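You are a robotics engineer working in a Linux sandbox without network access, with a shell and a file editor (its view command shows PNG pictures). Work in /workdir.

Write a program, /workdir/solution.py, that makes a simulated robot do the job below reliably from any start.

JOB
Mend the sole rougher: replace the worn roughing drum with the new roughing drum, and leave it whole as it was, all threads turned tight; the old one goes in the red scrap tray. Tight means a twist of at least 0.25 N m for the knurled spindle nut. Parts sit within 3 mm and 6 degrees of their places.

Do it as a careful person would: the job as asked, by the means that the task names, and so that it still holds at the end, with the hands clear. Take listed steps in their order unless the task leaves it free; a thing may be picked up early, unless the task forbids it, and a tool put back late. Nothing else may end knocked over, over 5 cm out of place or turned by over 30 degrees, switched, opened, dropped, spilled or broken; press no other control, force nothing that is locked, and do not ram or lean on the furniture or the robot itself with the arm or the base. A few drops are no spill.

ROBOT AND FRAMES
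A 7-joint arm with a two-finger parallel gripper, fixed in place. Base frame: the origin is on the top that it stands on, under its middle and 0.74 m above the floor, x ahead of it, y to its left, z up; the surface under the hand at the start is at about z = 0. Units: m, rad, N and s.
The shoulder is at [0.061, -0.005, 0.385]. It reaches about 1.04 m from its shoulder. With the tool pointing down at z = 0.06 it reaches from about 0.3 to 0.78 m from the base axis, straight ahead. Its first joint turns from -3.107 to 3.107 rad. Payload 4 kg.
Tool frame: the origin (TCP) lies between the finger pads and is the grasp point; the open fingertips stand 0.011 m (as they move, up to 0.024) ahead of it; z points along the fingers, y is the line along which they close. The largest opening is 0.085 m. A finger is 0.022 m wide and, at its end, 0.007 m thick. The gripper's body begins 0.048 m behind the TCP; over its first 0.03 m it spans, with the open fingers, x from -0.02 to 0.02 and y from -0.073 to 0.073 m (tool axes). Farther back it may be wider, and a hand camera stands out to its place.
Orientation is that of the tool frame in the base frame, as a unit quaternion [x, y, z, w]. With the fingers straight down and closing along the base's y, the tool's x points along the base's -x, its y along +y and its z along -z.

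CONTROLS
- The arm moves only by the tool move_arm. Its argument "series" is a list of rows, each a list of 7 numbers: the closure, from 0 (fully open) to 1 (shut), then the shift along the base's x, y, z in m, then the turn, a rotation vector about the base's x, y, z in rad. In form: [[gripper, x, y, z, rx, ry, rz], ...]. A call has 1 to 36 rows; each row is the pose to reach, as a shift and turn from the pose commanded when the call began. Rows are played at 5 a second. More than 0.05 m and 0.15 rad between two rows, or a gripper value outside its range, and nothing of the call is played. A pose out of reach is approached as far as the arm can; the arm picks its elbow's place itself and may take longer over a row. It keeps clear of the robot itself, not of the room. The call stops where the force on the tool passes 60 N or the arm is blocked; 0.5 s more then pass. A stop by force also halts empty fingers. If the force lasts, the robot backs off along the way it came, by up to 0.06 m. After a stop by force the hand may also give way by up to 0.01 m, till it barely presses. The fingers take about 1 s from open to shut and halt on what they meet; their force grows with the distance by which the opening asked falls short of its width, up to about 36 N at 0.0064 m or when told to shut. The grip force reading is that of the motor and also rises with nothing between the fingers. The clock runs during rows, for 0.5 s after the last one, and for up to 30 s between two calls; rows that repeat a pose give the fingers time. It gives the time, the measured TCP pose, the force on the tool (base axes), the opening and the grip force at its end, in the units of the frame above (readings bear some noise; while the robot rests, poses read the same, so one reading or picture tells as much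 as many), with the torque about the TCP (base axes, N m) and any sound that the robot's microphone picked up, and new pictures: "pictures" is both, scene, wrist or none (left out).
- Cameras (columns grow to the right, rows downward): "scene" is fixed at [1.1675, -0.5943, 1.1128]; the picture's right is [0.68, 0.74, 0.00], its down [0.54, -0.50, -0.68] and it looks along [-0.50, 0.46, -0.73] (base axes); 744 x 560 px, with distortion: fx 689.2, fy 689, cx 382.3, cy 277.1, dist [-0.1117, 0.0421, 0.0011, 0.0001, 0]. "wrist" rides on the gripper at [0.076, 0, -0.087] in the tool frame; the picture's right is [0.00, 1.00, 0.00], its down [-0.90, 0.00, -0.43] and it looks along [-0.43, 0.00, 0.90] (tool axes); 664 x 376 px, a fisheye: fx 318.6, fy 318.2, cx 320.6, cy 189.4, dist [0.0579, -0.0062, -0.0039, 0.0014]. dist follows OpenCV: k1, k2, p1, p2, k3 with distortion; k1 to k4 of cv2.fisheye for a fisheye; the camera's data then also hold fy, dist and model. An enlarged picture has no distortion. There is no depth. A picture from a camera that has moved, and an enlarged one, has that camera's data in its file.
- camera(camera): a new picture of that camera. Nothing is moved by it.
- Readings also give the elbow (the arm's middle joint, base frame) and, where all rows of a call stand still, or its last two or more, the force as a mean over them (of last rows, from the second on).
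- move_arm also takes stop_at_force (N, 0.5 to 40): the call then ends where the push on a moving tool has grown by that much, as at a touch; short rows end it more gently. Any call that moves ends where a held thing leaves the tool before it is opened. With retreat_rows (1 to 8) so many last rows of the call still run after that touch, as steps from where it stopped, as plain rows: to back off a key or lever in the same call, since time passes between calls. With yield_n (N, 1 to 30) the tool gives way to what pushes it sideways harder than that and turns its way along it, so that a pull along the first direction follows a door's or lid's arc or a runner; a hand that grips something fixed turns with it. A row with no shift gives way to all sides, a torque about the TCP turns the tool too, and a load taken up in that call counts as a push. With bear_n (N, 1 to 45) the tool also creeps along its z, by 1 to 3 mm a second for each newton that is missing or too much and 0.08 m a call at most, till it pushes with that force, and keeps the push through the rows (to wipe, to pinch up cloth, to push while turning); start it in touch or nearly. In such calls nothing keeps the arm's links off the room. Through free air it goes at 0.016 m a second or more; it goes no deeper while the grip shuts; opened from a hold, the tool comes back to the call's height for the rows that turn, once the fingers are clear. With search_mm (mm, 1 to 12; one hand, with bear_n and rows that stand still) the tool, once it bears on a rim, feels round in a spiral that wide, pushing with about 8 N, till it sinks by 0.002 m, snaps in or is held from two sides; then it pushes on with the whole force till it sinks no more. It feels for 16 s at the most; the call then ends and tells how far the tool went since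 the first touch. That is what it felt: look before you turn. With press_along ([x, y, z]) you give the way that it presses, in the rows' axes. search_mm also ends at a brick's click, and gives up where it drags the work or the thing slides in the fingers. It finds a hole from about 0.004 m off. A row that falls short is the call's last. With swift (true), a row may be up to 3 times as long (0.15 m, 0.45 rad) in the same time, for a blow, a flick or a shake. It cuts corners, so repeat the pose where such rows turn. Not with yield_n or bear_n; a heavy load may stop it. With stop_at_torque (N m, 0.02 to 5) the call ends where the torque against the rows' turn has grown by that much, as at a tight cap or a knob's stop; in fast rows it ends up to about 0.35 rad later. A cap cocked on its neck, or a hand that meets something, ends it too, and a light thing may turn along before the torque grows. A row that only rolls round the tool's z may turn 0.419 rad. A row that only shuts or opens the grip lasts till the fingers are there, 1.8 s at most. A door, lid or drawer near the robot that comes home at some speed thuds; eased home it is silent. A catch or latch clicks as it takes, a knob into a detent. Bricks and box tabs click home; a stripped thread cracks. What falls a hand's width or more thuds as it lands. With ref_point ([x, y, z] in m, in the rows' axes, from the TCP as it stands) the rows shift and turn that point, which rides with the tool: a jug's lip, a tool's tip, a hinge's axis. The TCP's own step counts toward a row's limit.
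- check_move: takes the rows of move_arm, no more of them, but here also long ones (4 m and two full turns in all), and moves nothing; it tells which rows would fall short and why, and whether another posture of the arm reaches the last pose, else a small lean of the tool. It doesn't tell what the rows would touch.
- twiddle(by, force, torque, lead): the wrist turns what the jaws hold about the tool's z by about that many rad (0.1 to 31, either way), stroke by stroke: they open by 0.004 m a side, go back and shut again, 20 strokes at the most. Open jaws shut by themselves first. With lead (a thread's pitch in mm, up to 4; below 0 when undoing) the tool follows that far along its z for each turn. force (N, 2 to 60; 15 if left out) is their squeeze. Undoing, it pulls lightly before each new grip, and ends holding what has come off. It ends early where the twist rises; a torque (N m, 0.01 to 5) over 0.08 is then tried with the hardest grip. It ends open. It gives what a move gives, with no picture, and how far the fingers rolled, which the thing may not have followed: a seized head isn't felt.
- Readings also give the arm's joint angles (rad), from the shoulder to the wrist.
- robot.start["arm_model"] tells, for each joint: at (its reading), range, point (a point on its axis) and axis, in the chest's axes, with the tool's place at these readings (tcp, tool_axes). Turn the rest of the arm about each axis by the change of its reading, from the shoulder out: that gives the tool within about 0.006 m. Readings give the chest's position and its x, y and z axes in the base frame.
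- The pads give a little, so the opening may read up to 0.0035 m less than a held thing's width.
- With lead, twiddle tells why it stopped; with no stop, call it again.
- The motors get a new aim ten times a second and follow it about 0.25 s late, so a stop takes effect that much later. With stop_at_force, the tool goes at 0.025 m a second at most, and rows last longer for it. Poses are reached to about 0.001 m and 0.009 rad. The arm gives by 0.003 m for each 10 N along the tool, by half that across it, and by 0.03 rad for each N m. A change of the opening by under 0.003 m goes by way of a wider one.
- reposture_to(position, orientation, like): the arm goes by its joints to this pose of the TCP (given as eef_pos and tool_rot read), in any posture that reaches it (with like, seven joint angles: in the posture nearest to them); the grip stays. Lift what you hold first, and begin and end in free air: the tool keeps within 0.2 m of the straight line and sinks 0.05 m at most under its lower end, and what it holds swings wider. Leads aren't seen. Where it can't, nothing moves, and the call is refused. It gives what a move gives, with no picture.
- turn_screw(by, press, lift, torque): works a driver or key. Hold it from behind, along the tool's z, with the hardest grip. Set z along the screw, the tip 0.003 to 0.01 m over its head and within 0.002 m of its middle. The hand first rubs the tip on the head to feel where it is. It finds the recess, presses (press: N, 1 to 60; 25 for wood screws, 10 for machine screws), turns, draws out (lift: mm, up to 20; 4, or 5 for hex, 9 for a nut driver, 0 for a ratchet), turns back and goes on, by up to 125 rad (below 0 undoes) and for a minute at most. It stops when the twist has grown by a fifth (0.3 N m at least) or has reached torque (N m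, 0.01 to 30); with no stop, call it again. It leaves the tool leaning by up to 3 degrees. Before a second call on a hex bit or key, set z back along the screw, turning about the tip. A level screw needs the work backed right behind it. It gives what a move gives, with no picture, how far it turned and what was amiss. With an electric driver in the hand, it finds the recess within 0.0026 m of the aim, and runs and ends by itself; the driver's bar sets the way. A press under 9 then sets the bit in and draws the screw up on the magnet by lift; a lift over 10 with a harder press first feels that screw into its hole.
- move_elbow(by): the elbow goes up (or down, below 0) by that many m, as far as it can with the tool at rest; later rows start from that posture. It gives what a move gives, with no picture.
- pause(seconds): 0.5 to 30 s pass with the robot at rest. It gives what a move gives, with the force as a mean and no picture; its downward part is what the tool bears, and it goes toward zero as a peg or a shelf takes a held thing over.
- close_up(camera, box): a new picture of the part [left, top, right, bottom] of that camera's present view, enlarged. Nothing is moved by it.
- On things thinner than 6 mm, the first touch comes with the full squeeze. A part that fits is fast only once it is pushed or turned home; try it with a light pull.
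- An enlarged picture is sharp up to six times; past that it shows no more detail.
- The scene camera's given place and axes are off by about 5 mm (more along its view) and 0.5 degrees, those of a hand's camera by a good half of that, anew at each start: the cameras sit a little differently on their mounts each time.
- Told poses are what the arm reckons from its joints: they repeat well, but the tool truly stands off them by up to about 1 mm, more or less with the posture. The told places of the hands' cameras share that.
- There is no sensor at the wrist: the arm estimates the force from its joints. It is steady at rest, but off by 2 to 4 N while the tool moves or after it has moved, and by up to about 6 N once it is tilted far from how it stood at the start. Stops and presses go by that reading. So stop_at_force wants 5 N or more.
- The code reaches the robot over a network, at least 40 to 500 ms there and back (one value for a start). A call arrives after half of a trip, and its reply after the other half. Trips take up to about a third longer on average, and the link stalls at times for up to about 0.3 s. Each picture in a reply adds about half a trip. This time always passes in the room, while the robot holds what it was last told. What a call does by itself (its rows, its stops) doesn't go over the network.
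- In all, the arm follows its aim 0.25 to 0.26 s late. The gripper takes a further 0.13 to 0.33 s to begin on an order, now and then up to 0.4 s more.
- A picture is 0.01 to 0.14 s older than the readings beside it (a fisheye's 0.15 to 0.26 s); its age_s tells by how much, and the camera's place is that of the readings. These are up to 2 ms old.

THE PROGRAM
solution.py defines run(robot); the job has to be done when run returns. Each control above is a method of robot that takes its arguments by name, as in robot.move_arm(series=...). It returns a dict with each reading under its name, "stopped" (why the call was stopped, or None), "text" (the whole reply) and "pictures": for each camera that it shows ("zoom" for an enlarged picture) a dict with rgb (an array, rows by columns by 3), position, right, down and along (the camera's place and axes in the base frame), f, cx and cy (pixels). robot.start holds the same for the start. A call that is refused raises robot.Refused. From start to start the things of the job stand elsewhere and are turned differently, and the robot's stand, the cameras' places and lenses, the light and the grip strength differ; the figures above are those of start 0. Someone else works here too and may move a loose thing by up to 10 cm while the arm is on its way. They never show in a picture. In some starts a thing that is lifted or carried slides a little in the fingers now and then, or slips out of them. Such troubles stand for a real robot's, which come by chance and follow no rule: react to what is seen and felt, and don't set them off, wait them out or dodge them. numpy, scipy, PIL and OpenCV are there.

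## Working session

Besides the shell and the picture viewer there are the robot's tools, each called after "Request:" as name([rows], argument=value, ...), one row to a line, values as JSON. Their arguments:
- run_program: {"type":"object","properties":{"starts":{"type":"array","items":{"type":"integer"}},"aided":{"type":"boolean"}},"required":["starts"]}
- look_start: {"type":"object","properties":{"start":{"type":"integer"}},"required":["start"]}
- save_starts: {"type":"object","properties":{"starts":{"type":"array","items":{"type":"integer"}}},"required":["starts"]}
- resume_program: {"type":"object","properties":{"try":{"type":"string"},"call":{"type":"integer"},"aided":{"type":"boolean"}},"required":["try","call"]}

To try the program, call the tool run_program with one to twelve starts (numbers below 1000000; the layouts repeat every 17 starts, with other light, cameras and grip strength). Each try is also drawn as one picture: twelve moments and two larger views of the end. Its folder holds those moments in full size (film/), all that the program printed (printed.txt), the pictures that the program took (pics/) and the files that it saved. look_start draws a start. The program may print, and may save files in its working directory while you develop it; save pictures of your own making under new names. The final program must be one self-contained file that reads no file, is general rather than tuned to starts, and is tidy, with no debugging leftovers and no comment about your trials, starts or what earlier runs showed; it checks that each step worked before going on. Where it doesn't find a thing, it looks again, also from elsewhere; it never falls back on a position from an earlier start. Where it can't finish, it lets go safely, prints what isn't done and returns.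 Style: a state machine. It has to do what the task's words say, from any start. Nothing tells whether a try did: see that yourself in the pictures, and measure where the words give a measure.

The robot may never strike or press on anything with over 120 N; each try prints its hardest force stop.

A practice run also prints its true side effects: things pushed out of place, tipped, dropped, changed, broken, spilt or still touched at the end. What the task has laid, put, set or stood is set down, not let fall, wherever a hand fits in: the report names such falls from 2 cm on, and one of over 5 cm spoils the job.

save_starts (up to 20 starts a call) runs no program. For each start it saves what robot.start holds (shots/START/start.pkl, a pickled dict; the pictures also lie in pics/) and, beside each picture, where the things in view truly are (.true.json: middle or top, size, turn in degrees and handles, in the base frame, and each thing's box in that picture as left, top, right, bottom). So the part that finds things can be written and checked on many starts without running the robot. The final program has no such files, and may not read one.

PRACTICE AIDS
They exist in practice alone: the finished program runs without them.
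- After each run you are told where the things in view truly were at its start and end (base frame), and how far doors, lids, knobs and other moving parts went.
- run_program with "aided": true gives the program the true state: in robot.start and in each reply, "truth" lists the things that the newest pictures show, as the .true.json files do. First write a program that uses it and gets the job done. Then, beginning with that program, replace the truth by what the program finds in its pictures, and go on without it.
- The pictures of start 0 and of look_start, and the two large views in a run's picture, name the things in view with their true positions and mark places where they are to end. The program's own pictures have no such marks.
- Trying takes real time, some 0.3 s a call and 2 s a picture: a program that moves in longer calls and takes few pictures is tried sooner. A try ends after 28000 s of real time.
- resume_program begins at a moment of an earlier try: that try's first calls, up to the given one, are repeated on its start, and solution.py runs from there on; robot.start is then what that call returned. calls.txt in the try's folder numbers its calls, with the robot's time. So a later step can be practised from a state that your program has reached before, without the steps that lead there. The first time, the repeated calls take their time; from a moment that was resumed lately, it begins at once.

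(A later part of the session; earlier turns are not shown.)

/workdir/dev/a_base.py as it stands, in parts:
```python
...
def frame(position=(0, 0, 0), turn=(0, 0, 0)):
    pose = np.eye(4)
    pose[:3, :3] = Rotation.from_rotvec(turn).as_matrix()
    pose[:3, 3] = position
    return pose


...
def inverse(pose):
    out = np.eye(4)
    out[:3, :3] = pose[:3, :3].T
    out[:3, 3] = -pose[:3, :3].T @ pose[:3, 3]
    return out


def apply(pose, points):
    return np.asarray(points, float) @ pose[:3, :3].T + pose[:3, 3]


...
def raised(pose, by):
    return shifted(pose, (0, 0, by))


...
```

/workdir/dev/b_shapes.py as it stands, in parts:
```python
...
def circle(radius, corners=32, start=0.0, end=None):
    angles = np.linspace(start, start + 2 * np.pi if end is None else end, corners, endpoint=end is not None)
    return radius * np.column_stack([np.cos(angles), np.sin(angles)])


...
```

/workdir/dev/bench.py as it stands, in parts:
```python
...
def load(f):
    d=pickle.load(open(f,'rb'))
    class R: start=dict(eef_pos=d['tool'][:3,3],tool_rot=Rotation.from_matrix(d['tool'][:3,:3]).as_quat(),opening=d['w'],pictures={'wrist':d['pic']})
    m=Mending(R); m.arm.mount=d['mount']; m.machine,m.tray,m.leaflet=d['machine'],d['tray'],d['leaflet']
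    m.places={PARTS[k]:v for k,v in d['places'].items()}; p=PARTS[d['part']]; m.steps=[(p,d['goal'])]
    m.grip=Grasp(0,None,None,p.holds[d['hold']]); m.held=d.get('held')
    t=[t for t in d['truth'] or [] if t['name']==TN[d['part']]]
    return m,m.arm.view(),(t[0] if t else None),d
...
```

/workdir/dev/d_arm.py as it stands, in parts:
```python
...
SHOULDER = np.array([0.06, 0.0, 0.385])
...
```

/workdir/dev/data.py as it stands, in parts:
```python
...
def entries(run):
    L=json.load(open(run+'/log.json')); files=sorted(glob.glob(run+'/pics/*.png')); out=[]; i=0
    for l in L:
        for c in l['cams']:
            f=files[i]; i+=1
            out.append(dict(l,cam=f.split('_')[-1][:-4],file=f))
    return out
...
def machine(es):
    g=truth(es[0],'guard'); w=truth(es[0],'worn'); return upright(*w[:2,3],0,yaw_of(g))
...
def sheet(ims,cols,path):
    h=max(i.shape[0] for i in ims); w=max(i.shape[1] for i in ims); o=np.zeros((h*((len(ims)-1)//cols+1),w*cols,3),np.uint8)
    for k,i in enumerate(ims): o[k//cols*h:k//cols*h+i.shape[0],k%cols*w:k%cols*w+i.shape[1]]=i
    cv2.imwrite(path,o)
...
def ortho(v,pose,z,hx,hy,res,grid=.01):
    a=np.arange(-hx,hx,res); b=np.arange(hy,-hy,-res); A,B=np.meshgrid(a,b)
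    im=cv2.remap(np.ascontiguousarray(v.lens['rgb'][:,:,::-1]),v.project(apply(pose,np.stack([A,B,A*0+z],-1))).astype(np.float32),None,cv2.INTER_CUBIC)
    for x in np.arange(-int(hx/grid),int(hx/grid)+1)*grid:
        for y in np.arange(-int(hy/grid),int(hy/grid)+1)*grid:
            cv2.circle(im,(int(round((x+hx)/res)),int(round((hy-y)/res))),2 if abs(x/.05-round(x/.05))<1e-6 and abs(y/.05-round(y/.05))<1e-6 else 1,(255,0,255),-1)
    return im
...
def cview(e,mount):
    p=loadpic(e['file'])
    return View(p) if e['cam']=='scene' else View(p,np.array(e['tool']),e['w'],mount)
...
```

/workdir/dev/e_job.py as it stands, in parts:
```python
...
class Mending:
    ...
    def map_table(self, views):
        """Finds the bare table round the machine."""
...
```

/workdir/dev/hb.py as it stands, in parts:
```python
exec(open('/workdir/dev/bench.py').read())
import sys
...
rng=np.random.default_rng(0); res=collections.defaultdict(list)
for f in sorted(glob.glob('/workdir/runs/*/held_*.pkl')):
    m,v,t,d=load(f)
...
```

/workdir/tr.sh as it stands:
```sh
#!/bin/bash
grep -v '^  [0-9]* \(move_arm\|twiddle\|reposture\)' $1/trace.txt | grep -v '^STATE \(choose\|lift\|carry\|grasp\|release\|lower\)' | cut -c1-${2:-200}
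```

Request:
run_program(starts=[0,8,10,11,12,13,14,15,16], aided=true)

```text
start 0: the program ran to its end; ended at 748 s after 200 calls; force stops 0; side effects: none; picture: runs/022_start0/film.png
truly, at the start (base frame, m): new roughing drum middle [0.633, -0.118, 0.018], turned -74.0 degrees; brass brush middle [0.47, -0.005, 0.104], turned 0.0 degrees; clamp flange middle [0.47, -0.005, 0.122], turned 0.0 degrees; spindle guard middle [0.47, 0.008, 0.107], turned 0.0 degrees; knurled spindle nut middle [0.47, -0.005, 0.137], turned 0.0 degrees; worn roughing drum middle [0.47, -0.005, 0.06], turned 0.0 degrees; red scrap tray top [0.721, 0.052, 0.004], turned 14.0 degrees
truly, at the end (base frame, m): new roughing drum middle [0.47, -0.005, 0.06], turned -92.0 degrees; brass brush middle [0.47, -0.005, 0.104], turned -2.0 degrees; clamp flange middle [0.47, -0.005, 0.122], turned -15.0 degrees; spindle guard middle [0.47, 0.008, 0.107], turned 0.0 degrees; knurled spindle nut middle [0.47, -0.005, 0.137], turned 151.0 degrees; worn roughing drum middle [0.721, 0.052, 0.022], turned -164.0 degrees; red scrap tray top [0.722, 0.052, 0.004], turned 14.0 degrees; leaflet middle [0.485, 0.279, 0.133], turned 3.0 degrees; red scrap tray middle [0.722, 0.052, 0.02], turned 14.0 degrees
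The sole rougher is mended.
cpu 15

start 8: the program ran to its end; ended at 780 s after 201 calls; force stops 0; side effects: none; picture: runs/022_start8/film.png
truly, at the start (base frame, m): new roughing drum middle [0.493, -0.186, 0.018], turned 62.0 degrees; brass brush middle [0.37, -0.055, 0.104], turned 0.0 degrees; clamp flange middle [0.37, -0.055, 0.122], turned 0.0 degrees; spindle guard middle [0.37, -0.042, 0.107], turned 0.0 degrees; knurled spindle nut middle [0.37, -0.055, 0.137], turned 0.0 degrees; worn roughing drum middle [0.37, -0.055, 0.06], turned 0.0 degrees; red scrap tray top [0.687, -0.109, 0.004], turned -142.0 degrees; leaflet middle [0.34, 0.198, 0.133], turned 10.0 degrees
truly, at the end (base frame, m): new roughing drum middle [0.37, -0.056, 0.06], turned 103.0 degrees; brass brush middle [0.37, -0.055, 0.104], turned 0.0 degrees; clamp flange middle [0.37, -0.055, 0.122], turned -17.0 degrees; spindle guard middle [0.37, -0.042, 0.107], turned 0.0 degrees; knurled spindle nut middle [0.37, -0.055, 0.137], turned 144.0 degrees; worn roughing drum middle [0.685, -0.109, 0.022], turned -135.0 degrees; red scrap tray top [0.687, -0.108, 0.004], turned -142.0 degrees; leaflet middle [0.34, 0.198, 0.133], turned 10.0 degrees
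The sole rougher is mended.
cpu 15

start 10: the program ran to its end; ended at 793 s after 200 calls; force stops 0; side effects: none; picture: runs/022_start10/film.png
truly, at the start (base frame, m): new roughing drum middle [0.62, -0.01, 0.018], turned 159.0 degrees; brass brush middle [0.32, 0.145, 0.104], turned 0.0 degrees; clamp flange middle [0.32, 0.145, 0.122], turned 0.0 degrees; spindle guard middle [0.32, 0.158, 0.107], turned 0.0 degrees; knurled spindle nut middle [0.32, 0.145, 0.137], turned 0.0 degrees; worn roughing drum middle [0.32, 0.145, 0.06], turned 0.0 degrees; red scrap tray top [0.6, 0.207, 0.004], turned 19.0 degrees; red scrap tray middle [0.6, 0.207, 0.02], turned 19.0 degrees; leaflet middle [0.183, 0.385, 0.133], turned -18.0 degrees
truly, at the end (base frame, m): new roughing drum middle [0.32, 0.145, 0.06], turned 128.0 degrees; brass brush middle [0.32, 0.145, 0.104], turned -7.0 degrees; clamp flange middle [0.32, 0.145, 0.122], turned -6.0 degrees; spindle guard middle [0.32, 0.158, 0.107], turned 0.0 degrees; knurled spindle nut middle [0.32, 0.145, 0.137], turned 61.0 degrees; worn roughing drum middle [0.599, 0.208, 0.022], turned -90.0 degrees; red scrap tray top [0.601, 0.207, 0.004], turned 19.0 degrees; leaflet middle [0.183, 0.385, 0.133], turned -18.0 degrees; red scrap tray middle [0.601, 0.207, 0.02], turned 19.0 degrees
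The sole rougher is mended.
cpu 15

start 11: the program ran to its end; ended at 827 s after 221 calls; force stops 0; side effects: none; picture: runs/022_start11/film.png
truly, at the start (base frame, m): new roughing drum middle [0.814, -0.196, 0.018], turned 143.0 degrees; brass brush middle [0.42, -0.155, 0.104], turned 0.0 degrees; clamp flange middle [0.42, -0.155, 0.122], turned 0.0 degrees; spindle guard middle [0.42, -0.142, 0.107], turned 0.0 degrees; knurled spindle nut middle [0.42, -0.155, 0.137], turned 0.0 degrees; worn roughing drum middle [0.42, -0.155, 0.06], turned 0.0 degrees; red scrap tray top [0.597, -0.209, 0.004], turned 179.0 degrees
truly, at the end (base frame, m): new roughing drum middle [0.421, -0.155, 0.06], turned -108.0 degrees; brass brush middle [0.42, -0.155, 0.104], turned 4.0 degrees; clamp flange middle [0.42, -0.154, 0.122], turned 2.0 degrees; spindle guard middle [0.421, -0.142, 0.107], turned 0.0 degrees; knurled spindle nut middle [0.42, -0.155, 0.137], turned -152.0 degrees; worn roughing drum middle [0.596, -0.21, 0.022], turned -76.0 degrees; red scrap tray top [0.599, -0.209, 0.004], turned 179.0 degrees; leaflet middle [0.453, 0.07, 0.133], turned -18.0 degrees; red scrap tray middle [0.599, -0.209, 0.02], turned 179.0 degrees
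call 35 carry (spindle nut): it has left the fingers
call 77 lift (spacer): it has left the fingers
The sole rougher is mended.
cpu 42

start 12: the program ran to its end; ended at 957 s after 361 calls; force stops 0; side effects: none; picture: runs/022_start12/film.png
truly, at the start (base frame, m): new roughing drum middle [0.538, -0.026, 0.018], turned 121.0 degrees; brass brush middle [0.32, 0.145, 0.104], turned 0.0 degrees; clamp flange middle [0.32, 0.145, 0.122], turned 0.0 degrees; spindle guard middle [0.32, 0.158, 0.107], turned 0.0 degrees; knurled spindle nut middle [0.32, 0.145, 0.137], turned 0.0 degrees; worn roughing drum middle [0.32, 0.145, 0.06], turned 0.0 degrees; red scrap tray top [0.541, 0.121, 0.004], turned -9.0 degrees; red scrap tray middle [0.541, 0.121, 0.02], turned -9.0 degrees; leaflet middle [0.239, 0.359, 0.133], turned -6.0 degrees
truly, at the end (base frame, m): new roughing drum middle [0.538, -0.026, 0.018], turned 121.0 degrees; spindle spacer middle [0.32, 0.145, 0.085], turned 0.0 degrees; brass brush middle [0.479, 0.014, 0.012], turned -106.0 degrees; clamp flange middle [0.491, 0.246, 0.006], turned -97.0 degrees; spindle guard middle [0.622, 0.277, 0.073], turned 0.0 degrees; knurled spindle nut middle [0.431, -0.016, 0.009], turned 141.0 degrees; worn roughing drum middle [0.32, 0.145, 0.06], turned 0.0 degrees; red scrap tray top [0.541, 0.121, 0.004], turned -9.0 degrees; red scrap tray middle [0.541, 0.121, 0.02], turned -9.0 degrees
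call 69 release (brass brush): it does not sit as it should
call 98 release (brass brush): it does not sit as it should
call 127 release (brass brush): it does not sit as it should
call 155 release (brass brush): it does not sit as it should
call 185 release (brass brush): it does not sit as it should
call 214 release (brass brush): it does not sit as it should
call 243 release (brass brush): it does not sit as it should
call 272 release (brass brush): it does not sit as it should
call 301 release (brass brush): it does not sit as it should
call 330 release (brass brush): it does not sit as it should
call 359 release (brass brush): it does not sit as it should
Not done: the brass brush is not laid aside.
Not done: the spacer is not laid aside.
Not done: the worn drum is not put in the scrap tray.
Not done: the new drum is not fitted to the machine.
Not done: the spacer is not fitted to the machine.
Not done: the brass brush is not fitted to the machine.
Not done: the clamp flange is not fitted to the machine.
Not done: the spindle nut is not fitted to the machine.
Not done: the guard is not fitted to the machine.
cpu 113

start 13: the program ran to its end; ended at 775 s after 203 calls; force stops 0; side effects: none; picture: runs/022_start13/film.png
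truly, at the start (base frame, m): new roughing drum middle [0.592, -0.395, 0.018], turned -122.0 degrees; brass brush middle [0.42, -0.205, 0.104], turned 0.0 degrees; clamp flange middle [0.42, -0.205, 0.122], turned 0.0 degrees; spindle guard middle [0.42, -0.192, 0.107], turned 0.0 degrees; knurled spindle nut middle [0.42, -0.205, 0.137], turned 0.0 degrees; worn roughing drum middle [0.42, -0.205, 0.06], turned 0.0 degrees; red scrap tray top [0.701, -0.207, 0.004], turned 171.0 degrees; leaflet middle [0.454, 0.036, 0.133], turned -13.0 degrees
truly, at the end (base frame, m): new roughing drum middle [0.419, -0.205, 0.06], turned 56.0 degrees; brass brush middle [0.42, -0.205, 0.104], turned 7.0 degrees; clamp flange middle [0.419, -0.205, 0.122], turned 3.0 degrees; spindle guard middle [0.42, -0.192, 0.107], turned 0.0 degrees; knurled spindle nut middle [0.42, -0.205, 0.137], turned 154.0 degrees; worn roughing drum middle [0.703, -0.209, 0.022], turned 180.0 degrees; red scrap tray top [0.702, -0.207, 0.004], turned 171.0 degrees; leaflet middle [0.454, 0.036, 0.133], turned -13.0 degrees; red scrap tray middle [0.702, -0.207, 0.02], turned 171.0 degrees
The sole rougher is mended.
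cpu 15

start 14: the program ran to its end; ended at 795 s after 223 calls; force stops 0; side effects: none; picture: runs/022_start14/film.png
truly, at the start (base frame, m): new roughing drum middle [0.641, -0.337, 0.018], turned -46.0 degrees; brass brush middle [0.47, -0.155, 0.104], turned 0.0 degrees; clamp flange middle [0.47, -0.155, 0.122], turned 0.0 degrees; spindle guard middle [0.47, -0.142, 0.107], turned 0.0 degrees; knurled spindle nut middle [0.47, -0.155, 0.137], turned 0.0 degrees; worn roughing drum middle [0.47, -0.155, 0.06], turned 0.0 degrees; red scrap tray top [0.692, -0.114, 0.004], turned 123.0 degrees; red scrap tray middle [0.692, -0.114, 0.02], turned 123.0 degrees; leaflet middle [0.567, 0.178, 0.133], turned -1.0 degrees
truly, at the end (base frame, m): new roughing drum middle [0.47, -0.155, 0.06], turned 110.0 degrees; brass brush middle [0.469, -0.155, 0.104], turned -1.0 degrees; clamp flange middle [0.469, -0.155, 0.122], turned -1.0 degrees; spindle guard middle [0.47, -0.142, 0.107], turned 0.0 degrees; knurled spindle nut middle [0.47, -0.155, 0.137], turned 147.0 degrees; worn roughing drum middle [0.693, -0.112, 0.022], turned -27.0 degrees; red scrap tray top [0.692, -0.114, 0.004], turned 123.0 degrees; red scrap tray middle [0.692, -0.114, 0.02], turned 123.0 degrees; leaflet middle [0.567, 0.178, 0.133], turned -1.0 degrees
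call 104 lift (new drum): it has left the fingers
The sole rougher is mended.
cpu 19

start 15: the program ran to its end; ended at 735 s after 201 calls; force stops 0; side effects: none; picture: runs/022_start15/film.png
truly, at the start (base frame, m): new roughing drum middle [0.513, -0.067, 0.018], turned 141.0 degrees; brass brush middle [0.449, -0.159, 0.104], turned 135.0 degrees; clamp flange middle [0.449, -0.159, 0.122], turned 135.0 degrees; spindle guard middle [0.44, -0.168, 0.107], turned 135.0 degrees; knurled spindle nut middle [0.449, -0.159, 0.137], turned 135.0 degrees; worn roughing drum middle [0.449, -0.159, 0.06], turned 135.0 degrees; red scrap tray top [0.368, 0.015, 0.004], turned 127.0 degrees; red scrap tray middle [0.368, 0.015, 0.02], turned 127.0 degrees; leaflet middle [0.3, -0.345, 0.133], turned 127.0 degrees
truly, at the end (base frame, m): new roughing drum middle [0.449, -0.159, 0.06], turned 99.0 degrees; brass brush middle [0.449, -0.159, 0.104], turned 125.0 degrees; clamp flange middle [0.449, -0.159, 0.122], turned 125.0 degrees; spindle guard middle [0.44, -0.169, 0.107], turned 135.0 degrees; knurled spindle nut middle [0.449, -0.159, 0.137], turned -91.0 degrees; worn roughing drum middle [0.369, 0.014, 0.022], turned -163.0 degrees; red scrap tray top [0.368, 0.015, 0.004], turned 127.0 degrees; leaflet middle [0.3, -0.345, 0.133], turned 127.0 degrees; red scrap tray middle [0.368, 0.015, 0.02], turned 127.0 degrees
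The sole rougher is mended.
cpu 16

start 16: the program ran to its end; ended at 767 s after 207 calls; force stops 0; side effects: none; picture: runs/022_start16/film.png
truly, at the start (base frame, m): new roughing drum middle [0.693, -0.153, 0.018], turned 52.0 degrees; brass brush middle [0.42, -0.055, 0.104], turned 0.0 degrees; clamp flange middle [0.42, -0.055, 0.122], turned 0.0 degrees; spindle guard middle [0.42, -0.042, 0.107], turned 0.0 degrees; knurled spindle nut middle [0.42, -0.055, 0.137], turned 0.0 degrees; worn roughing drum middle [0.42, -0.055, 0.06], turned 0.0 degrees; red scrap tray top [0.694, -0.026, 0.004], turned -3.0 degrees; red scrap tray middle [0.694, -0.026, 0.02], turned -3.0 degrees; leaflet middle [0.399, 0.229, 0.133], turned -6.0 degrees
truly, at the end (base frame, m): new roughing drum middle [0.42, -0.055, 0.06], turned -54.0 degrees; brass brush middle [0.42, -0.055, 0.104], turned -2.0 degrees; clamp flange middle [0.42, -0.055, 0.122], turned -2.0 degrees; spindle guard middle [0.42, -0.042, 0.107], turned 0.0 degrees; knurled spindle nut middle [0.42, -0.055, 0.137], turned 145.0 degrees; worn roughing drum middle [0.694, -0.026, 0.022], turned 118.0 degrees; red scrap tray top [0.694, -0.026, 0.004], turned -3.0 degrees; leaflet middle [0.399, 0.229, 0.133], turned -6.0 degrees; red scrap tray middle [0.694, -0.026, 0.02], turned -3.0 degrees
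The sole rougher is mended.
cpu 16
```

```bash
cd /workdir; ./tr.sh runs/022_start12 | sed -n 1,30p; cat > /tmp/t6.py <<'E'
exec(open('/workdir/dev/bench.py').read())
ims=[]
for run in sorted(glob.glob('/workdir/runs/02[12]_*')):
    es=[e for e in entries(run) if e['tag'].startswith('survey') and e['cam']=='wrist']
    m,v,t,d=load(sorted(glob.glob(run+'/held_*.pkl'))[0]); m.places[guard]=raised(m.machine,.034)
    vs=[cview(e,d['mount']) for e in es]; m.map_table(vs)
    R=m.room.reshape(52,90)[::-1]
    o=ortho(vs[-1],m.machine@frame((0,-.06,0)),0,.45,.26,.002,1)
    mask=cv2.resize((R>0).astype(np.uint8),o.shape[1::-1],interpolation=cv2.INTER_NEAREST)
    o[mask==0]=(o[mask==0]*.5+(100,0,0)).astype(np.uint8)
    for s,rr in ((.37,0),(.62,0)):
        c=apply(inverse(m.machine),SHOULDER); cv2.circle(o,(int((c[0]+.45)/.002),int((.2-c[1])/.002)),int(s/.002),(0,255,0),1)
    cv2.putText(o,run[-8:],(5,20),0,.6,(0,0,255),2); ims.append(o)
sheet(ims,4,'/tmp/o.png')
E
python3 /tmp/t6.py
```

```text
STATE survey guard laid aside
  CAL [319.6 145.5   0. ] -0.14 [-1.7 -0.5  4.2] [0.02, -0.02, -0.01] err=[-0.4  0.4 -1.4] lean=0.0/0 yaw=-0.1
  SURVEY tray [538.9 121.9  -0. ] leaflet [239.9 361.    0.6] drum [536.9 -25.3   0.4]
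STATE approach guard laid aside
  grip cost 0.16 [0.55, 0.38, 0.0, 2.27, 0.0, 0.49, -0.55]
  HELD carry guard 0.79 shift=[-0.7 -0.8 -0.9] err=[-0.6  0.6 -1.3] lean=0.2/0 yaw=-0.1
  SIGHT release guard 0.86 err=[-1.3  0.9 -1.6] lean=0.0/0 yaw=-0.2
STATE approach spindle nut laid aside
  grip cost 0.55 [0.51, 0.47, 0.0, 2.32, 0.0, 0.35, 0.01]
STATE unscrew spindle nut laid aside
  HELD carry spindle nut 0.74 shift=[-0.9 -0.2  4.6] err=[-1.9  0.6 -2.4] lean=0.2/1 yaw=-17.0
  HELD carry spindle nut 0.75 shift=[ 0.1  0.1 -0.1] err=[-1.7  1.  -2.1] lean=0.3/1 yaw=17.3
  HELD carry spindle nut 0.70 shift=[-0.  -0.4  0.2] err=[-1.2  0.9 -2.6] lean=0.5/1 yaw=-17.9
  SIGHT release spindle nut 0.83 err=[-1.   1.5 -1.1] lean=0.0/0 yaw=17.7
STATE approach clamp flange laid aside
  grip cost 0.26 [0.51, 0.51, 0.0, 2.33, 0.0, 0.29, 0.01]
  HELD carry clamp flange 0.65 shift=[ 0.6  0.2 -1.6] err=[-0.4 -0.6  0.9] lean=1.0/0
  SIGHT release clamp flange 0.76 err=[-0.8  0.7 -0.5] lean=0.0/0
STATE approach brass brush laid aside
  grip cost 0.32 [0.51, 0.55, 0.0, 2.34, 0.0, 0.25, 0.01]
  HELD carry brass brush 0.56 shift=[ 0.5 -0.5 -0.6] err=[-0.1  0.7 -0.1] lean=0.8/1
  SIGHT release brass brush 0.73 err=[-0.4  0.1 -0.6] lean=0.0/0
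SETBACK State.RELEASE Setback('it does not sit as it should')
STATE hunt brass brush laid aside
  FALLEN hunt brass brush 0.77 err=[-0.6  0.4  0.2] lean=0.2/0
  FALLEN hunt brass brush 0.73 err=[-0.4  0.2 -0.7] lean=0.8/0
STATE approach brass brush laid aside
  SIGHT approach brass brush 0.73 err=[-0.7  0.6 -1. ] lean=0.0/0
  SIGHT approach brass brush 0.60 err=[-0.4  0.4 -0.4] lean=0.0/0
  grip cost 0.21 [0.04, 0.9, 0.0, 1.95, 0.0, 0.29, 0.11]
```

View /tmp/o.png

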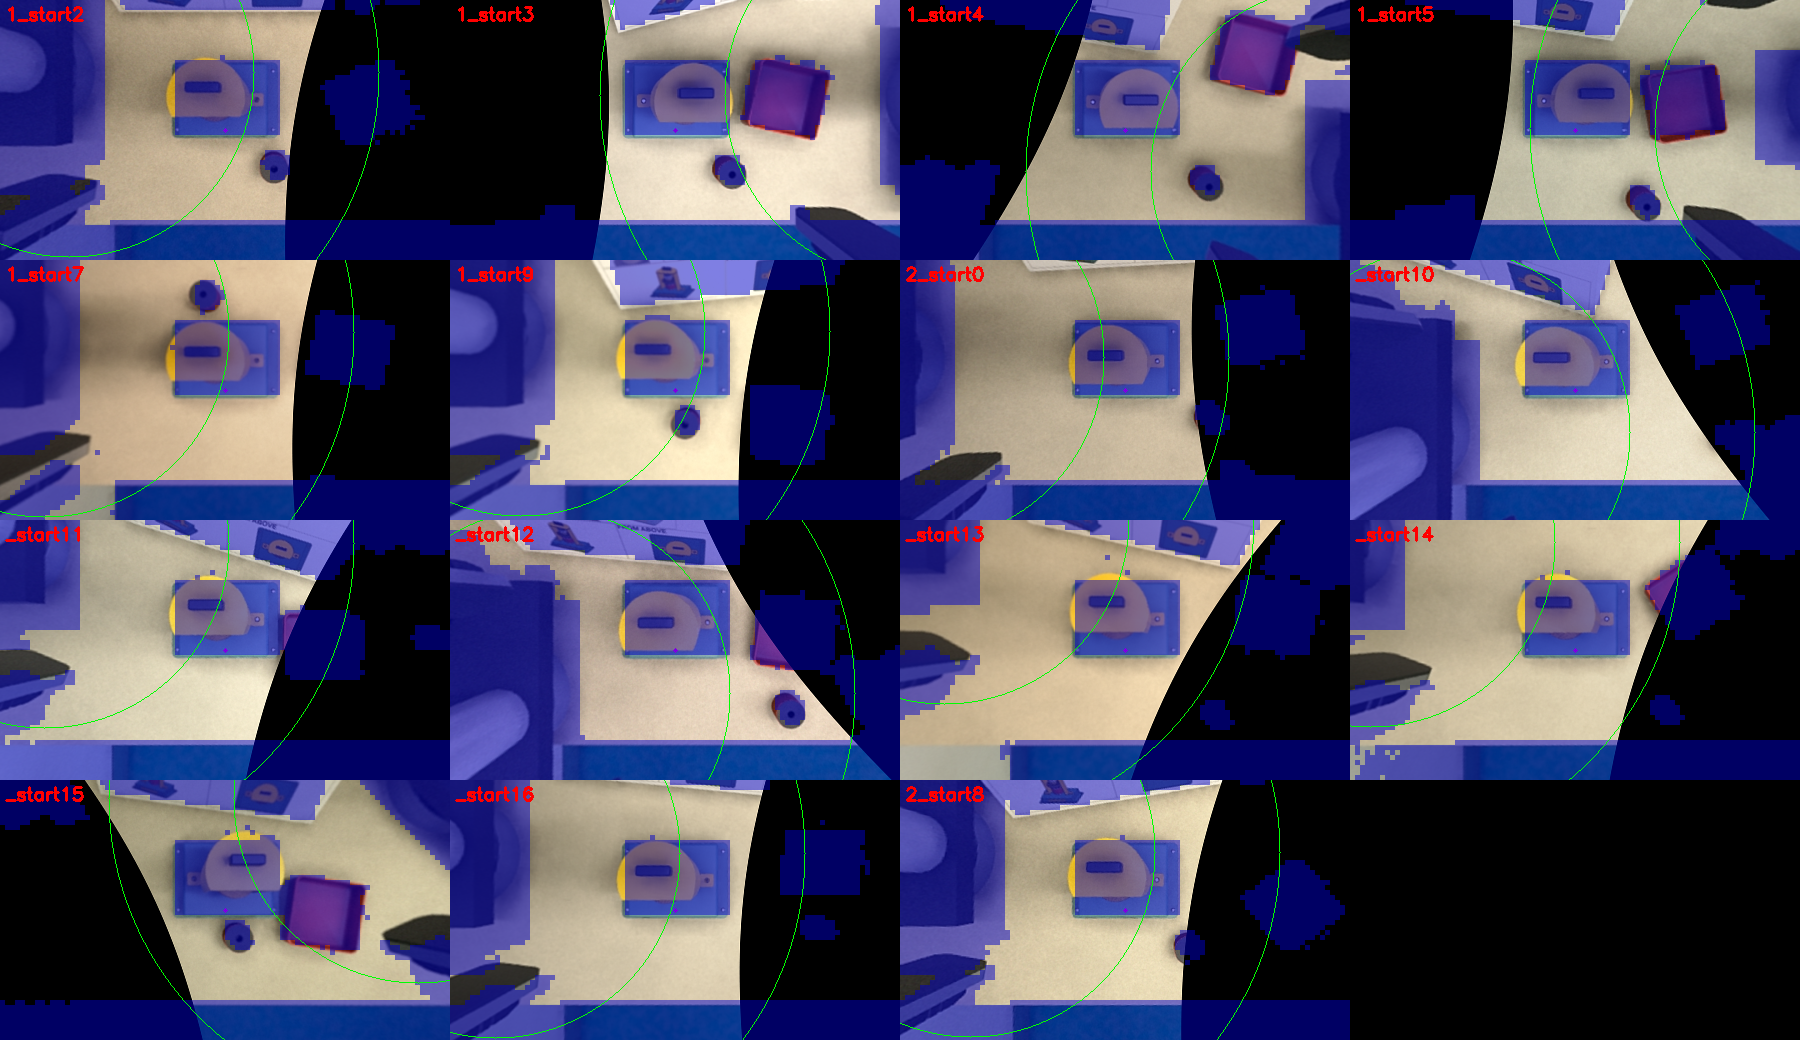

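```bash
cd /workdir && ls -la . dev && wc -l dev/*.py && cat build.sh
```

```text
.:
total 116
drwxr-xr-x  7 agent agent  4096 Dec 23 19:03 .
drwxr-xr-x 22 root  root   4096 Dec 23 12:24 ..
-rwxr-xr-x  1 agent agent   217 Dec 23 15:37 build.sh
drwxr-xr-x  2 agent agent  4096 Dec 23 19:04 dev
-rw-r--r--  1 agent agent   611 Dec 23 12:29 mont.py
drwxr-xr-x  2 agent agent  4096 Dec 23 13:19 pics
drwxr-xr-x 55 agent agent  4096 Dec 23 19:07 runs
-rwxr-xr-x  1 agent agent   270 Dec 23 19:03 seg.sh
drwxr-xr-x 19 agent agent  4096 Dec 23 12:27 shots
-rw-r--r--  1 agent agent 72209 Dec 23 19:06 solution.py
drwxr-xr-x  3 agent agent  4096 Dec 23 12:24 start0
-rwxr-xr-x  1 agent agent   164 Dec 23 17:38 tr.sh

dev:
total 180
drwxr-xr-x 2 agent agent  4096 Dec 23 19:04 .
drwxr-xr-x 7 agent agent  4096 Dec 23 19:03 ..
-rw-r--r-- 1 agent agent  2244 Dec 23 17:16 a_base.py
-rw-r--r-- 1 agent agent 13188 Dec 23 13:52 aided1.py
-rw-r--r-- 1 agent agent  8605 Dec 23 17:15 b_shapes.py
-rw-r--r-- 1 agent agent  1299 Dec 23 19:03 bench.py
-rw-r--r-- 1 agent agent 11527 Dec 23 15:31 c_sight.py
-rw-r--r-- 1 agent agent  1185 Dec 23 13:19 cam.py
-rw-r--r-- 1 agent agent 10302 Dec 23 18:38 d_arm.py
-rw-r--r-- 1 agent agent  4395 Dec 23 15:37 data.py
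-rw-r--r-- 1 agent agent  1089 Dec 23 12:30 e1.py
-rw-r--r-- 1 agent agent   419 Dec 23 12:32 e2.py
-rw-r--r-- 1 agent agent  1716 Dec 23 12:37 e3.py
-rw-r--r-- 1 agent agent  3300 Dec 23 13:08 e4.py
-rw-r--r-- 1 agent agent 35099 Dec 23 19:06 e_job.py
-rw-r--r-- 1 agent agent  2477 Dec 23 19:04 hb.py
-rw-r--r-- 1 agent agent   848 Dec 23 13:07 kin.py
-rw-r--r-- 1 agent agent  2246 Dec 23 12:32 lib0.py
-rw-r--r-- 1 agent agent  2956 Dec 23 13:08 lib1.py
-rw-r--r-- 1 agent agent   808 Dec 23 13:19 o1.py
-rw-r--r-- 1 agent agent  1634 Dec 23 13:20 o2.py
-rw-r--r-- 1 agent agent  2338 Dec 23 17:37 plan.py
-rw-r--r-- 1 agent agent   679 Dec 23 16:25 z_cal.py
-rw-r--r-- 1 agent agent  1719 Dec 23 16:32 z_ins.py
-rw-r--r-- 1 agent agent  4432 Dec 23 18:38 z_log.py
-rw-r--r-- 1 agent agent   598 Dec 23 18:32 z_tq.py
    88 dev/a_base.py
   210 dev/aided1.py
   158 dev/b_shapes.py
    16 dev/bench.py
   196 dev/c_sight.py
    20 dev/cam.py
   218 dev/d_arm.py
    74 dev/data.py
    24 dev/e1.py
    10 dev/e2.py
    35 dev/e3.py
    58 dev/e4.py
   654 dev/e_job.py
    35 dev/hb.py
    16 dev/kin.py
    39 dev/lib0.py
    52 dev/lib1.py
    13 dev/o1.py
    22 dev/o2.py
    37 dev/plan.py
    13 dev/z_cal.py
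    30 dev/z_ins.py
    58 dev/z_log.py
    10 dev/z_tq.py
  2086 total
#!/bin/bash
cd /workdir/dev; cat a_base.py b_shapes.py c_sight.py d_arm.py e_job.py > ../solution.py
for f in "$@"; do cat $f.py >> ../solution.py; done
cd ..; python3 -c "import runpy; runpy.run_path('solution.py')"
```

```bash
cd /workdir && cat dev/a_base.py dev/b_shapes.py
```

```text
"""Mends the sole rougher: takes it apart, swaps the worn drum for the new one and builds it up again.

Things are found by fitting models of their edges to the pictures. A state machine works through the steps,
looks at each result, and goes looking for any part that has slipped, fallen or been moved.
"""
import collections
import contextlib
import dataclasses
import enum
import itertools

import cv2
import numpy as np
from scipy.spatial.transform import Rotation

UP = np.array([0.0, 0.0, 1.0])


# ---------------------------------------------------------------- poses (4 x 4 matrices)

def wrap(angle):
    return (angle + np.pi) % (2 * np.pi) - np.pi


def frame(position=(0, 0, 0), turn=(0, 0, 0)):
    pose = np.eye(4)
    pose[:3, :3] = Rotation.from_rotvec(turn).as_matrix()
    pose[:3, 3] = position
    return pose


def upright(x, y, z=0.0, yaw=0.0):
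    return frame((x, y, z), (0, 0, yaw))


def inverse(pose):
    out = np.eye(4)
    out[:3, :3] = pose[:3, :3].T
    out[:3, 3] = -pose[:3, :3].T @ pose[:3, 3]
    return out


def apply(pose, points):
    return np.asarray(points, float) @ pose[:3, :3].T + pose[:3, 3]


def shifted(pose, by):
    return frame(by) @ pose


def raised(pose, by):
    return shifted(pose, (0, 0, by))


def turn_between(first, second):
    return Rotation.from_matrix(second[:3, :3] @ first[:3, :3].T).as_rotvec()


def blend(first, second, share):
    pose = frame(turn=share * turn_between(first, second)) @ first
    pose[:3, 3] = first[:3, 3] + share * (second[:3, 3] - first[:3, 3])
    return pose


def apart(first, second):
    return np.linalg.norm(first[:2, 3] - second[:2, 3])


def yaw_of(pose):
    return np.arctan2(pose[1, 0], pose[0, 0])


def lean_of(pose):
    return np.arccos(np.clip(pose[2, 2], -1, 1))


def hand_pose(position, heading, tilt=0.0):
    """Fingers down with the camera towards the heading; a tilt swings the fingers that way too."""
    return frame(position, (0, 0, heading)) @ frame(turn=(np.pi, 0, 0)) @ frame(turn=(0, tilt, 0))


def heading_of(tool):
    return np.arctan2(tool[0, 1], -tool[1, 1])


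def fingertip(opening):
    """How far the fingertips stand ahead of the TCP."""
    return np.sqrt(0.057 ** 2 - (opening / 2 - 0.005) ** 2) - 0.032


# ---------------------------------------------------------------- shapes, built of convex prisms

COLOURS = {  # ranges of hue (degrees), saturation and brightness
    "yellow": ((30, 65), (0.45, 1), (0.12, 1)), "teal": ((60, 205), (0.07, 0.55), (0.15, 0.9)),
    "red": ((-15, 20), (0.36, 1), (0.15, 1)), "blue": ((192, 240), (0.3, 1), (0.12, 1)),
    "dark": ((-30, 330), (0, 0.4), (0, 0.52)), "grey": ((-30, 330), (0, 0.17), (0.2, 1)),
    "pale": ((-30, 330), (0, 0.35), (0.45, 1)), "table": ((15, 70), (0.05, 0.42), (0.3, 1))}


def circle(radius, corners=32, start=0.0, end=None):
    angles = np.linspace(start, start + 2 * np.pi if end is None else end, corners, endpoint=end is not None)
    return radius * np.column_stack([np.cos(angles), np.sin(angles)])


def oblong(half_x, half_y, rounding=0.0, middle=(0, 0)):
    signs = ((1, 1), (-1, 1), (-1, -1), (1, -1))
    arcs = [circle(rounding, 5 if rounding else 1, k * np.pi / 2, (k + 1) * np.pi / 2) for k in range(4)]
    inner = np.array([half_x, half_y]) - rounding
    return np.vstack([arc + inner * sign for arc, sign in zip(arcs, signs)]) + middle


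def trace(outline, height, step):
    """Evenly spaced points round an outline, with its direction and outward normal at each."""
    sides = np.roll(outline, -1, 0) - outline
    lengths = np.linalg.norm(sides, axis=1)
    starts = np.cumsum(lengths) - lengths
    count = max(12, int(lengths.sum() / step))
    run = (np.arange(count) + 0.5) * lengths.sum() / count
    side = np.searchsorted(starts, run) - 1
    along = np.column_stack([sides[side] / lengths[side, None], np.zeros(count)])
    points = np.column_stack([outline[side], np.full(count, height)]) + along * (run - starts[side])[:, None]
    return points, along, np.cross(along, UP)


class Prism:
    """A convex solid: its planes, samples of its edges (point, direction, the two normals that meet there)
    and coloured patches (point, normal) on its side and ends. A hole is an outline drawn on both ends."""

    def __init__(self, outline, bottom, top, side=None, ends=None, hole=None, step=0.003, pose=np.eye(4)):
        walls = np.cross(np.column_stack([np.roll(outline, -1, 0) - outline, np.zeros(len(outline))]), UP)
        walls /= np.linalg.norm(walls, axis=1, keepdims=True)
        edges, creases, patches, colours = [], [], [], []
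        for height, facing in ((top, UP), (bottom, -UP)):
            edges += [(point, along, facing, out) for point, along, out in zip(*trace(outline, height, step))]
            if hole is not None:
                edges += [(point, along, facing, facing) for point, along, _ in zip(*trace(hole, height, step))]
            if ends:
                points = trace(0.72 * outline + 0.28 * outline.mean(0), height, 4 * step)[0]
                patches += [(point, facing) for point in points]
                colours += [list(COLOURS).index(ends)] * len(points)
        if side:
            points, _, outs = trace(outline, (bottom + top) / 2, 4 * step)
            patches += zip(points, outs)
            colours += [list(COLOURS).index(side)] * len(points)
        creases += [True] * len(edges)
        for corner, before, after in zip(outline, np.roll(walls, 1, 0), walls):
            for height in np.arange(bottom + step, top - step / 2, step):
                edges.append((np.r_[corner, height], UP, before, after))
                creases.append(before @ after < 0.6)
        self.creases, self.colours = np.array(creases), np.array(colours, int)
        self.edges = np.reshape(edges, (-1, 4, 3)) @ pose[:3, :3].T
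        self.patches = np.reshape(patches, (-1, 2, 3)) @ pose[:3, :3].T
        self.edges[:, 0] += pose[:3, 3]
        self.patches[:, 0] += pose[:3, 3]
        self.normals = np.vstack([walls, UP, -UP]) @ pose[:3, :3].T
        self.offsets = np.r_[(walls[:, :2] * outline).sum(1), top, -bottom] + self.normals @ pose[:3, 3]

    def distance(self, points):
        return (points @ self.normals.T - self.offsets).max(-1)

    def hides(self, eye, points):
        rate = (eye - points) @ self.normals.T + 1e-12
        crossing = (self.offsets - 0.0006 - points @ self.normals.T) / rate
        return np.where(rate < 0, crossing, 0).max(1, initial=0) < np.where(rate > 0, crossing, 1).min(1)


class Shape:
    def __init__(self, *prisms):
        self.prisms = prisms
        edges, creases, patches, colours = (np.concatenate([getattr(prism, name) for prism in prisms])
                                            for name in ("edges", "creases", "patches", "colours"))
        bare = self.distance(edges[:, 0]) > -0.0004
        self.edges, self.creases, self.points = edges[bare], creases[bare], edges[bare, 0]
        bare = self.distance(patches[:, 0] + 0.001 * patches[:, 1]) > 0
        self.patches, self.colours = patches[bare], colours[bare]
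        self.middle = (self.points.min(0) + self.points.max(0)) / 2
        self.radius = np.linalg.norm(self.points - self.middle, axis=1).max()

    def distance(self, points):
        return np.min([prism.distance(points) for prism in self.prisms], 0)

    def hides(self, eye, points):
        return np.any([prism.hides(eye, points) for prism in self.prisms], 0)

    def edges_facing(self, eye):
        """Creases show from either side, curved walls only at their outline."""
        first, second = (((eye - self.points) * self.edges[:, k]).sum(1) > 0 for k in (2, 3))
        return self.edges[np.where(self.creases, first | second, first ^ second)]

    def patches_facing(self, eye):
        rays = eye - self.patches[:, 0]
        facing = (rays * self.patches[:, 1]).sum(1) > 0.3 * np.linalg.norm(rays, axis=1)
        return self.patches[facing, 0], self.colours[facing]


def distance_to(bodies, points):
    """Distance of points from the nearest of some (shape, pose) bodies."""
    return np.min([shape.distance(apply(inverse(pose), points)) for shape, pose in bodies], 0)


def hidden_by(bodies, eye, points):
    hidden = np.zeros(len(points), bool)
    for shape, pose in bodies:
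        hidden |= shape.hides(apply(inverse(pose), eye), apply(inverse(pose), points))
    return hidden


def ring(radius, bottom, top, side=None, ends=None, bore=0.0074, corners=32):
    return Prism(circle(radius, corners), bottom, top, side, ends, circle(bore, 16), 0.002)


def block(half_x, half_y, bottom, top, pose=np.eye(4)):
    return Prism(oblong(half_x, half_y), bottom, top, step=1, pose=pose)


def guard_prisms(foot):
    ears = [Prism(oblong(0.0123, 0.0118, 0.003, (x, 0)), foot, foot + 0.0051, hole=circle(0.0053, 12) + (x, 0))
            for x in (-PIN, PIN)]
    return [Prism(circle(0.0521, 24, -np.pi / 6, 7 * np.pi / 6), foot, foot + 0.124, "yellow", "yellow", step=0.004),
            Prism(oblong(0.0215, 0.0065, 0.002, (0, 0.012)), foot + 0.123, foot + 0.1432), *ears]


BLOCK_TOP, GUARD_SEAT, SPINDLE_TOP, PIN, TRAY_FLOOR = 0.030, 0.034, 0.140, 0.064, 0.004
BASE = Shape(Prism(oblong(0.1053, 0.0752, 0.010), 0, 0.0036, step=0.006),
             Prism(oblong(0.0845, 0.0696, 0.006), 0.002, BLOCK_TOP, None, "teal", step=0.006))
MACHINE = Shape(*BASE.prisms, *guard_prisms(GUARD_SEAT))
GUARD = Shape(*guard_prisms(0))
NUT = Shape(ring(0.019, 0.004, 0.0172, "dark", "dark", 0.0063, 10), ring(0.011, 0, 0.005, bore=0.0063))
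FLANGE = Shape(ring(0.0208, 0, 0.0116, None, "grey"))
BRUSH = Shape(ring(0.0363, 0.002, 0.0105, None, "yellow"), ring(0.0179, 0.0105, 0.023), ring(0.0179, 0, 0.002))
SPACER = Shape(ring(0.0149, 0, 0.014, "blue", "blue"))
WORN_DRUM = Shape(ring(0.0264, 0, 0.0357, None, "dark"))
NEW_DRUM = Shape(ring(0.0265, 0, 0.036, "red", "dark"))
TRAY = Shape(Prism(oblong(0.0633, 0.0633, 0.012), 0, 0.040, "red", "red", step=0.005))
BOARD = frame((0, -0.0965, 0), (1.1, 0, 0))
LEAFLET = Shape(Prism(oblong(0.21, 0.149, middle=(0, 0.149)), -0.002, 0, None, "pale", step=0.012, pose=BOARD),
                Prism(oblong(0.047, 0.035, middle=(0.101, 0.048)), 0, 0.0002, None, "teal", step=0.006, pose=BOARD))

TABLE = Shape(block(2, 2, -0.1, 0))
WALLS = Shape(block(2, 0.5, -1, 2, frame((0, 0.94, 0))), block(0.5, 2, -1, 2, frame((-1.09, 0, 0))))
ROBOT_STAND = Shape(block(0.11, 0.18, 0, 0.12, frame((0.02, 0, 0))), block(0.06, 0.06, 0, 0.45, frame((0.06, 0, 0))))
SPINDLE = Shape(Prism(circle(0.006, 8), 0.03, SPINDLE_TOP, step=1),
                *(block(0.003, 0.003, 0.03, 0.05, frame((x, 0, 0))) for x in (-PIN, PIN)))
TRAY_WALLS = Shape(*(block(0.003, 0.065, 0, 0.04, upright(0, 0, 0, k * np.pi / 2) @ frame((0.062, 0, 0)))
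                     for k in range(4)))
LEAFLET_STAND = Shape(block(0.21, 0.15, -0.1, 0, BOARD @ frame((0, 0.15, 0))))
```

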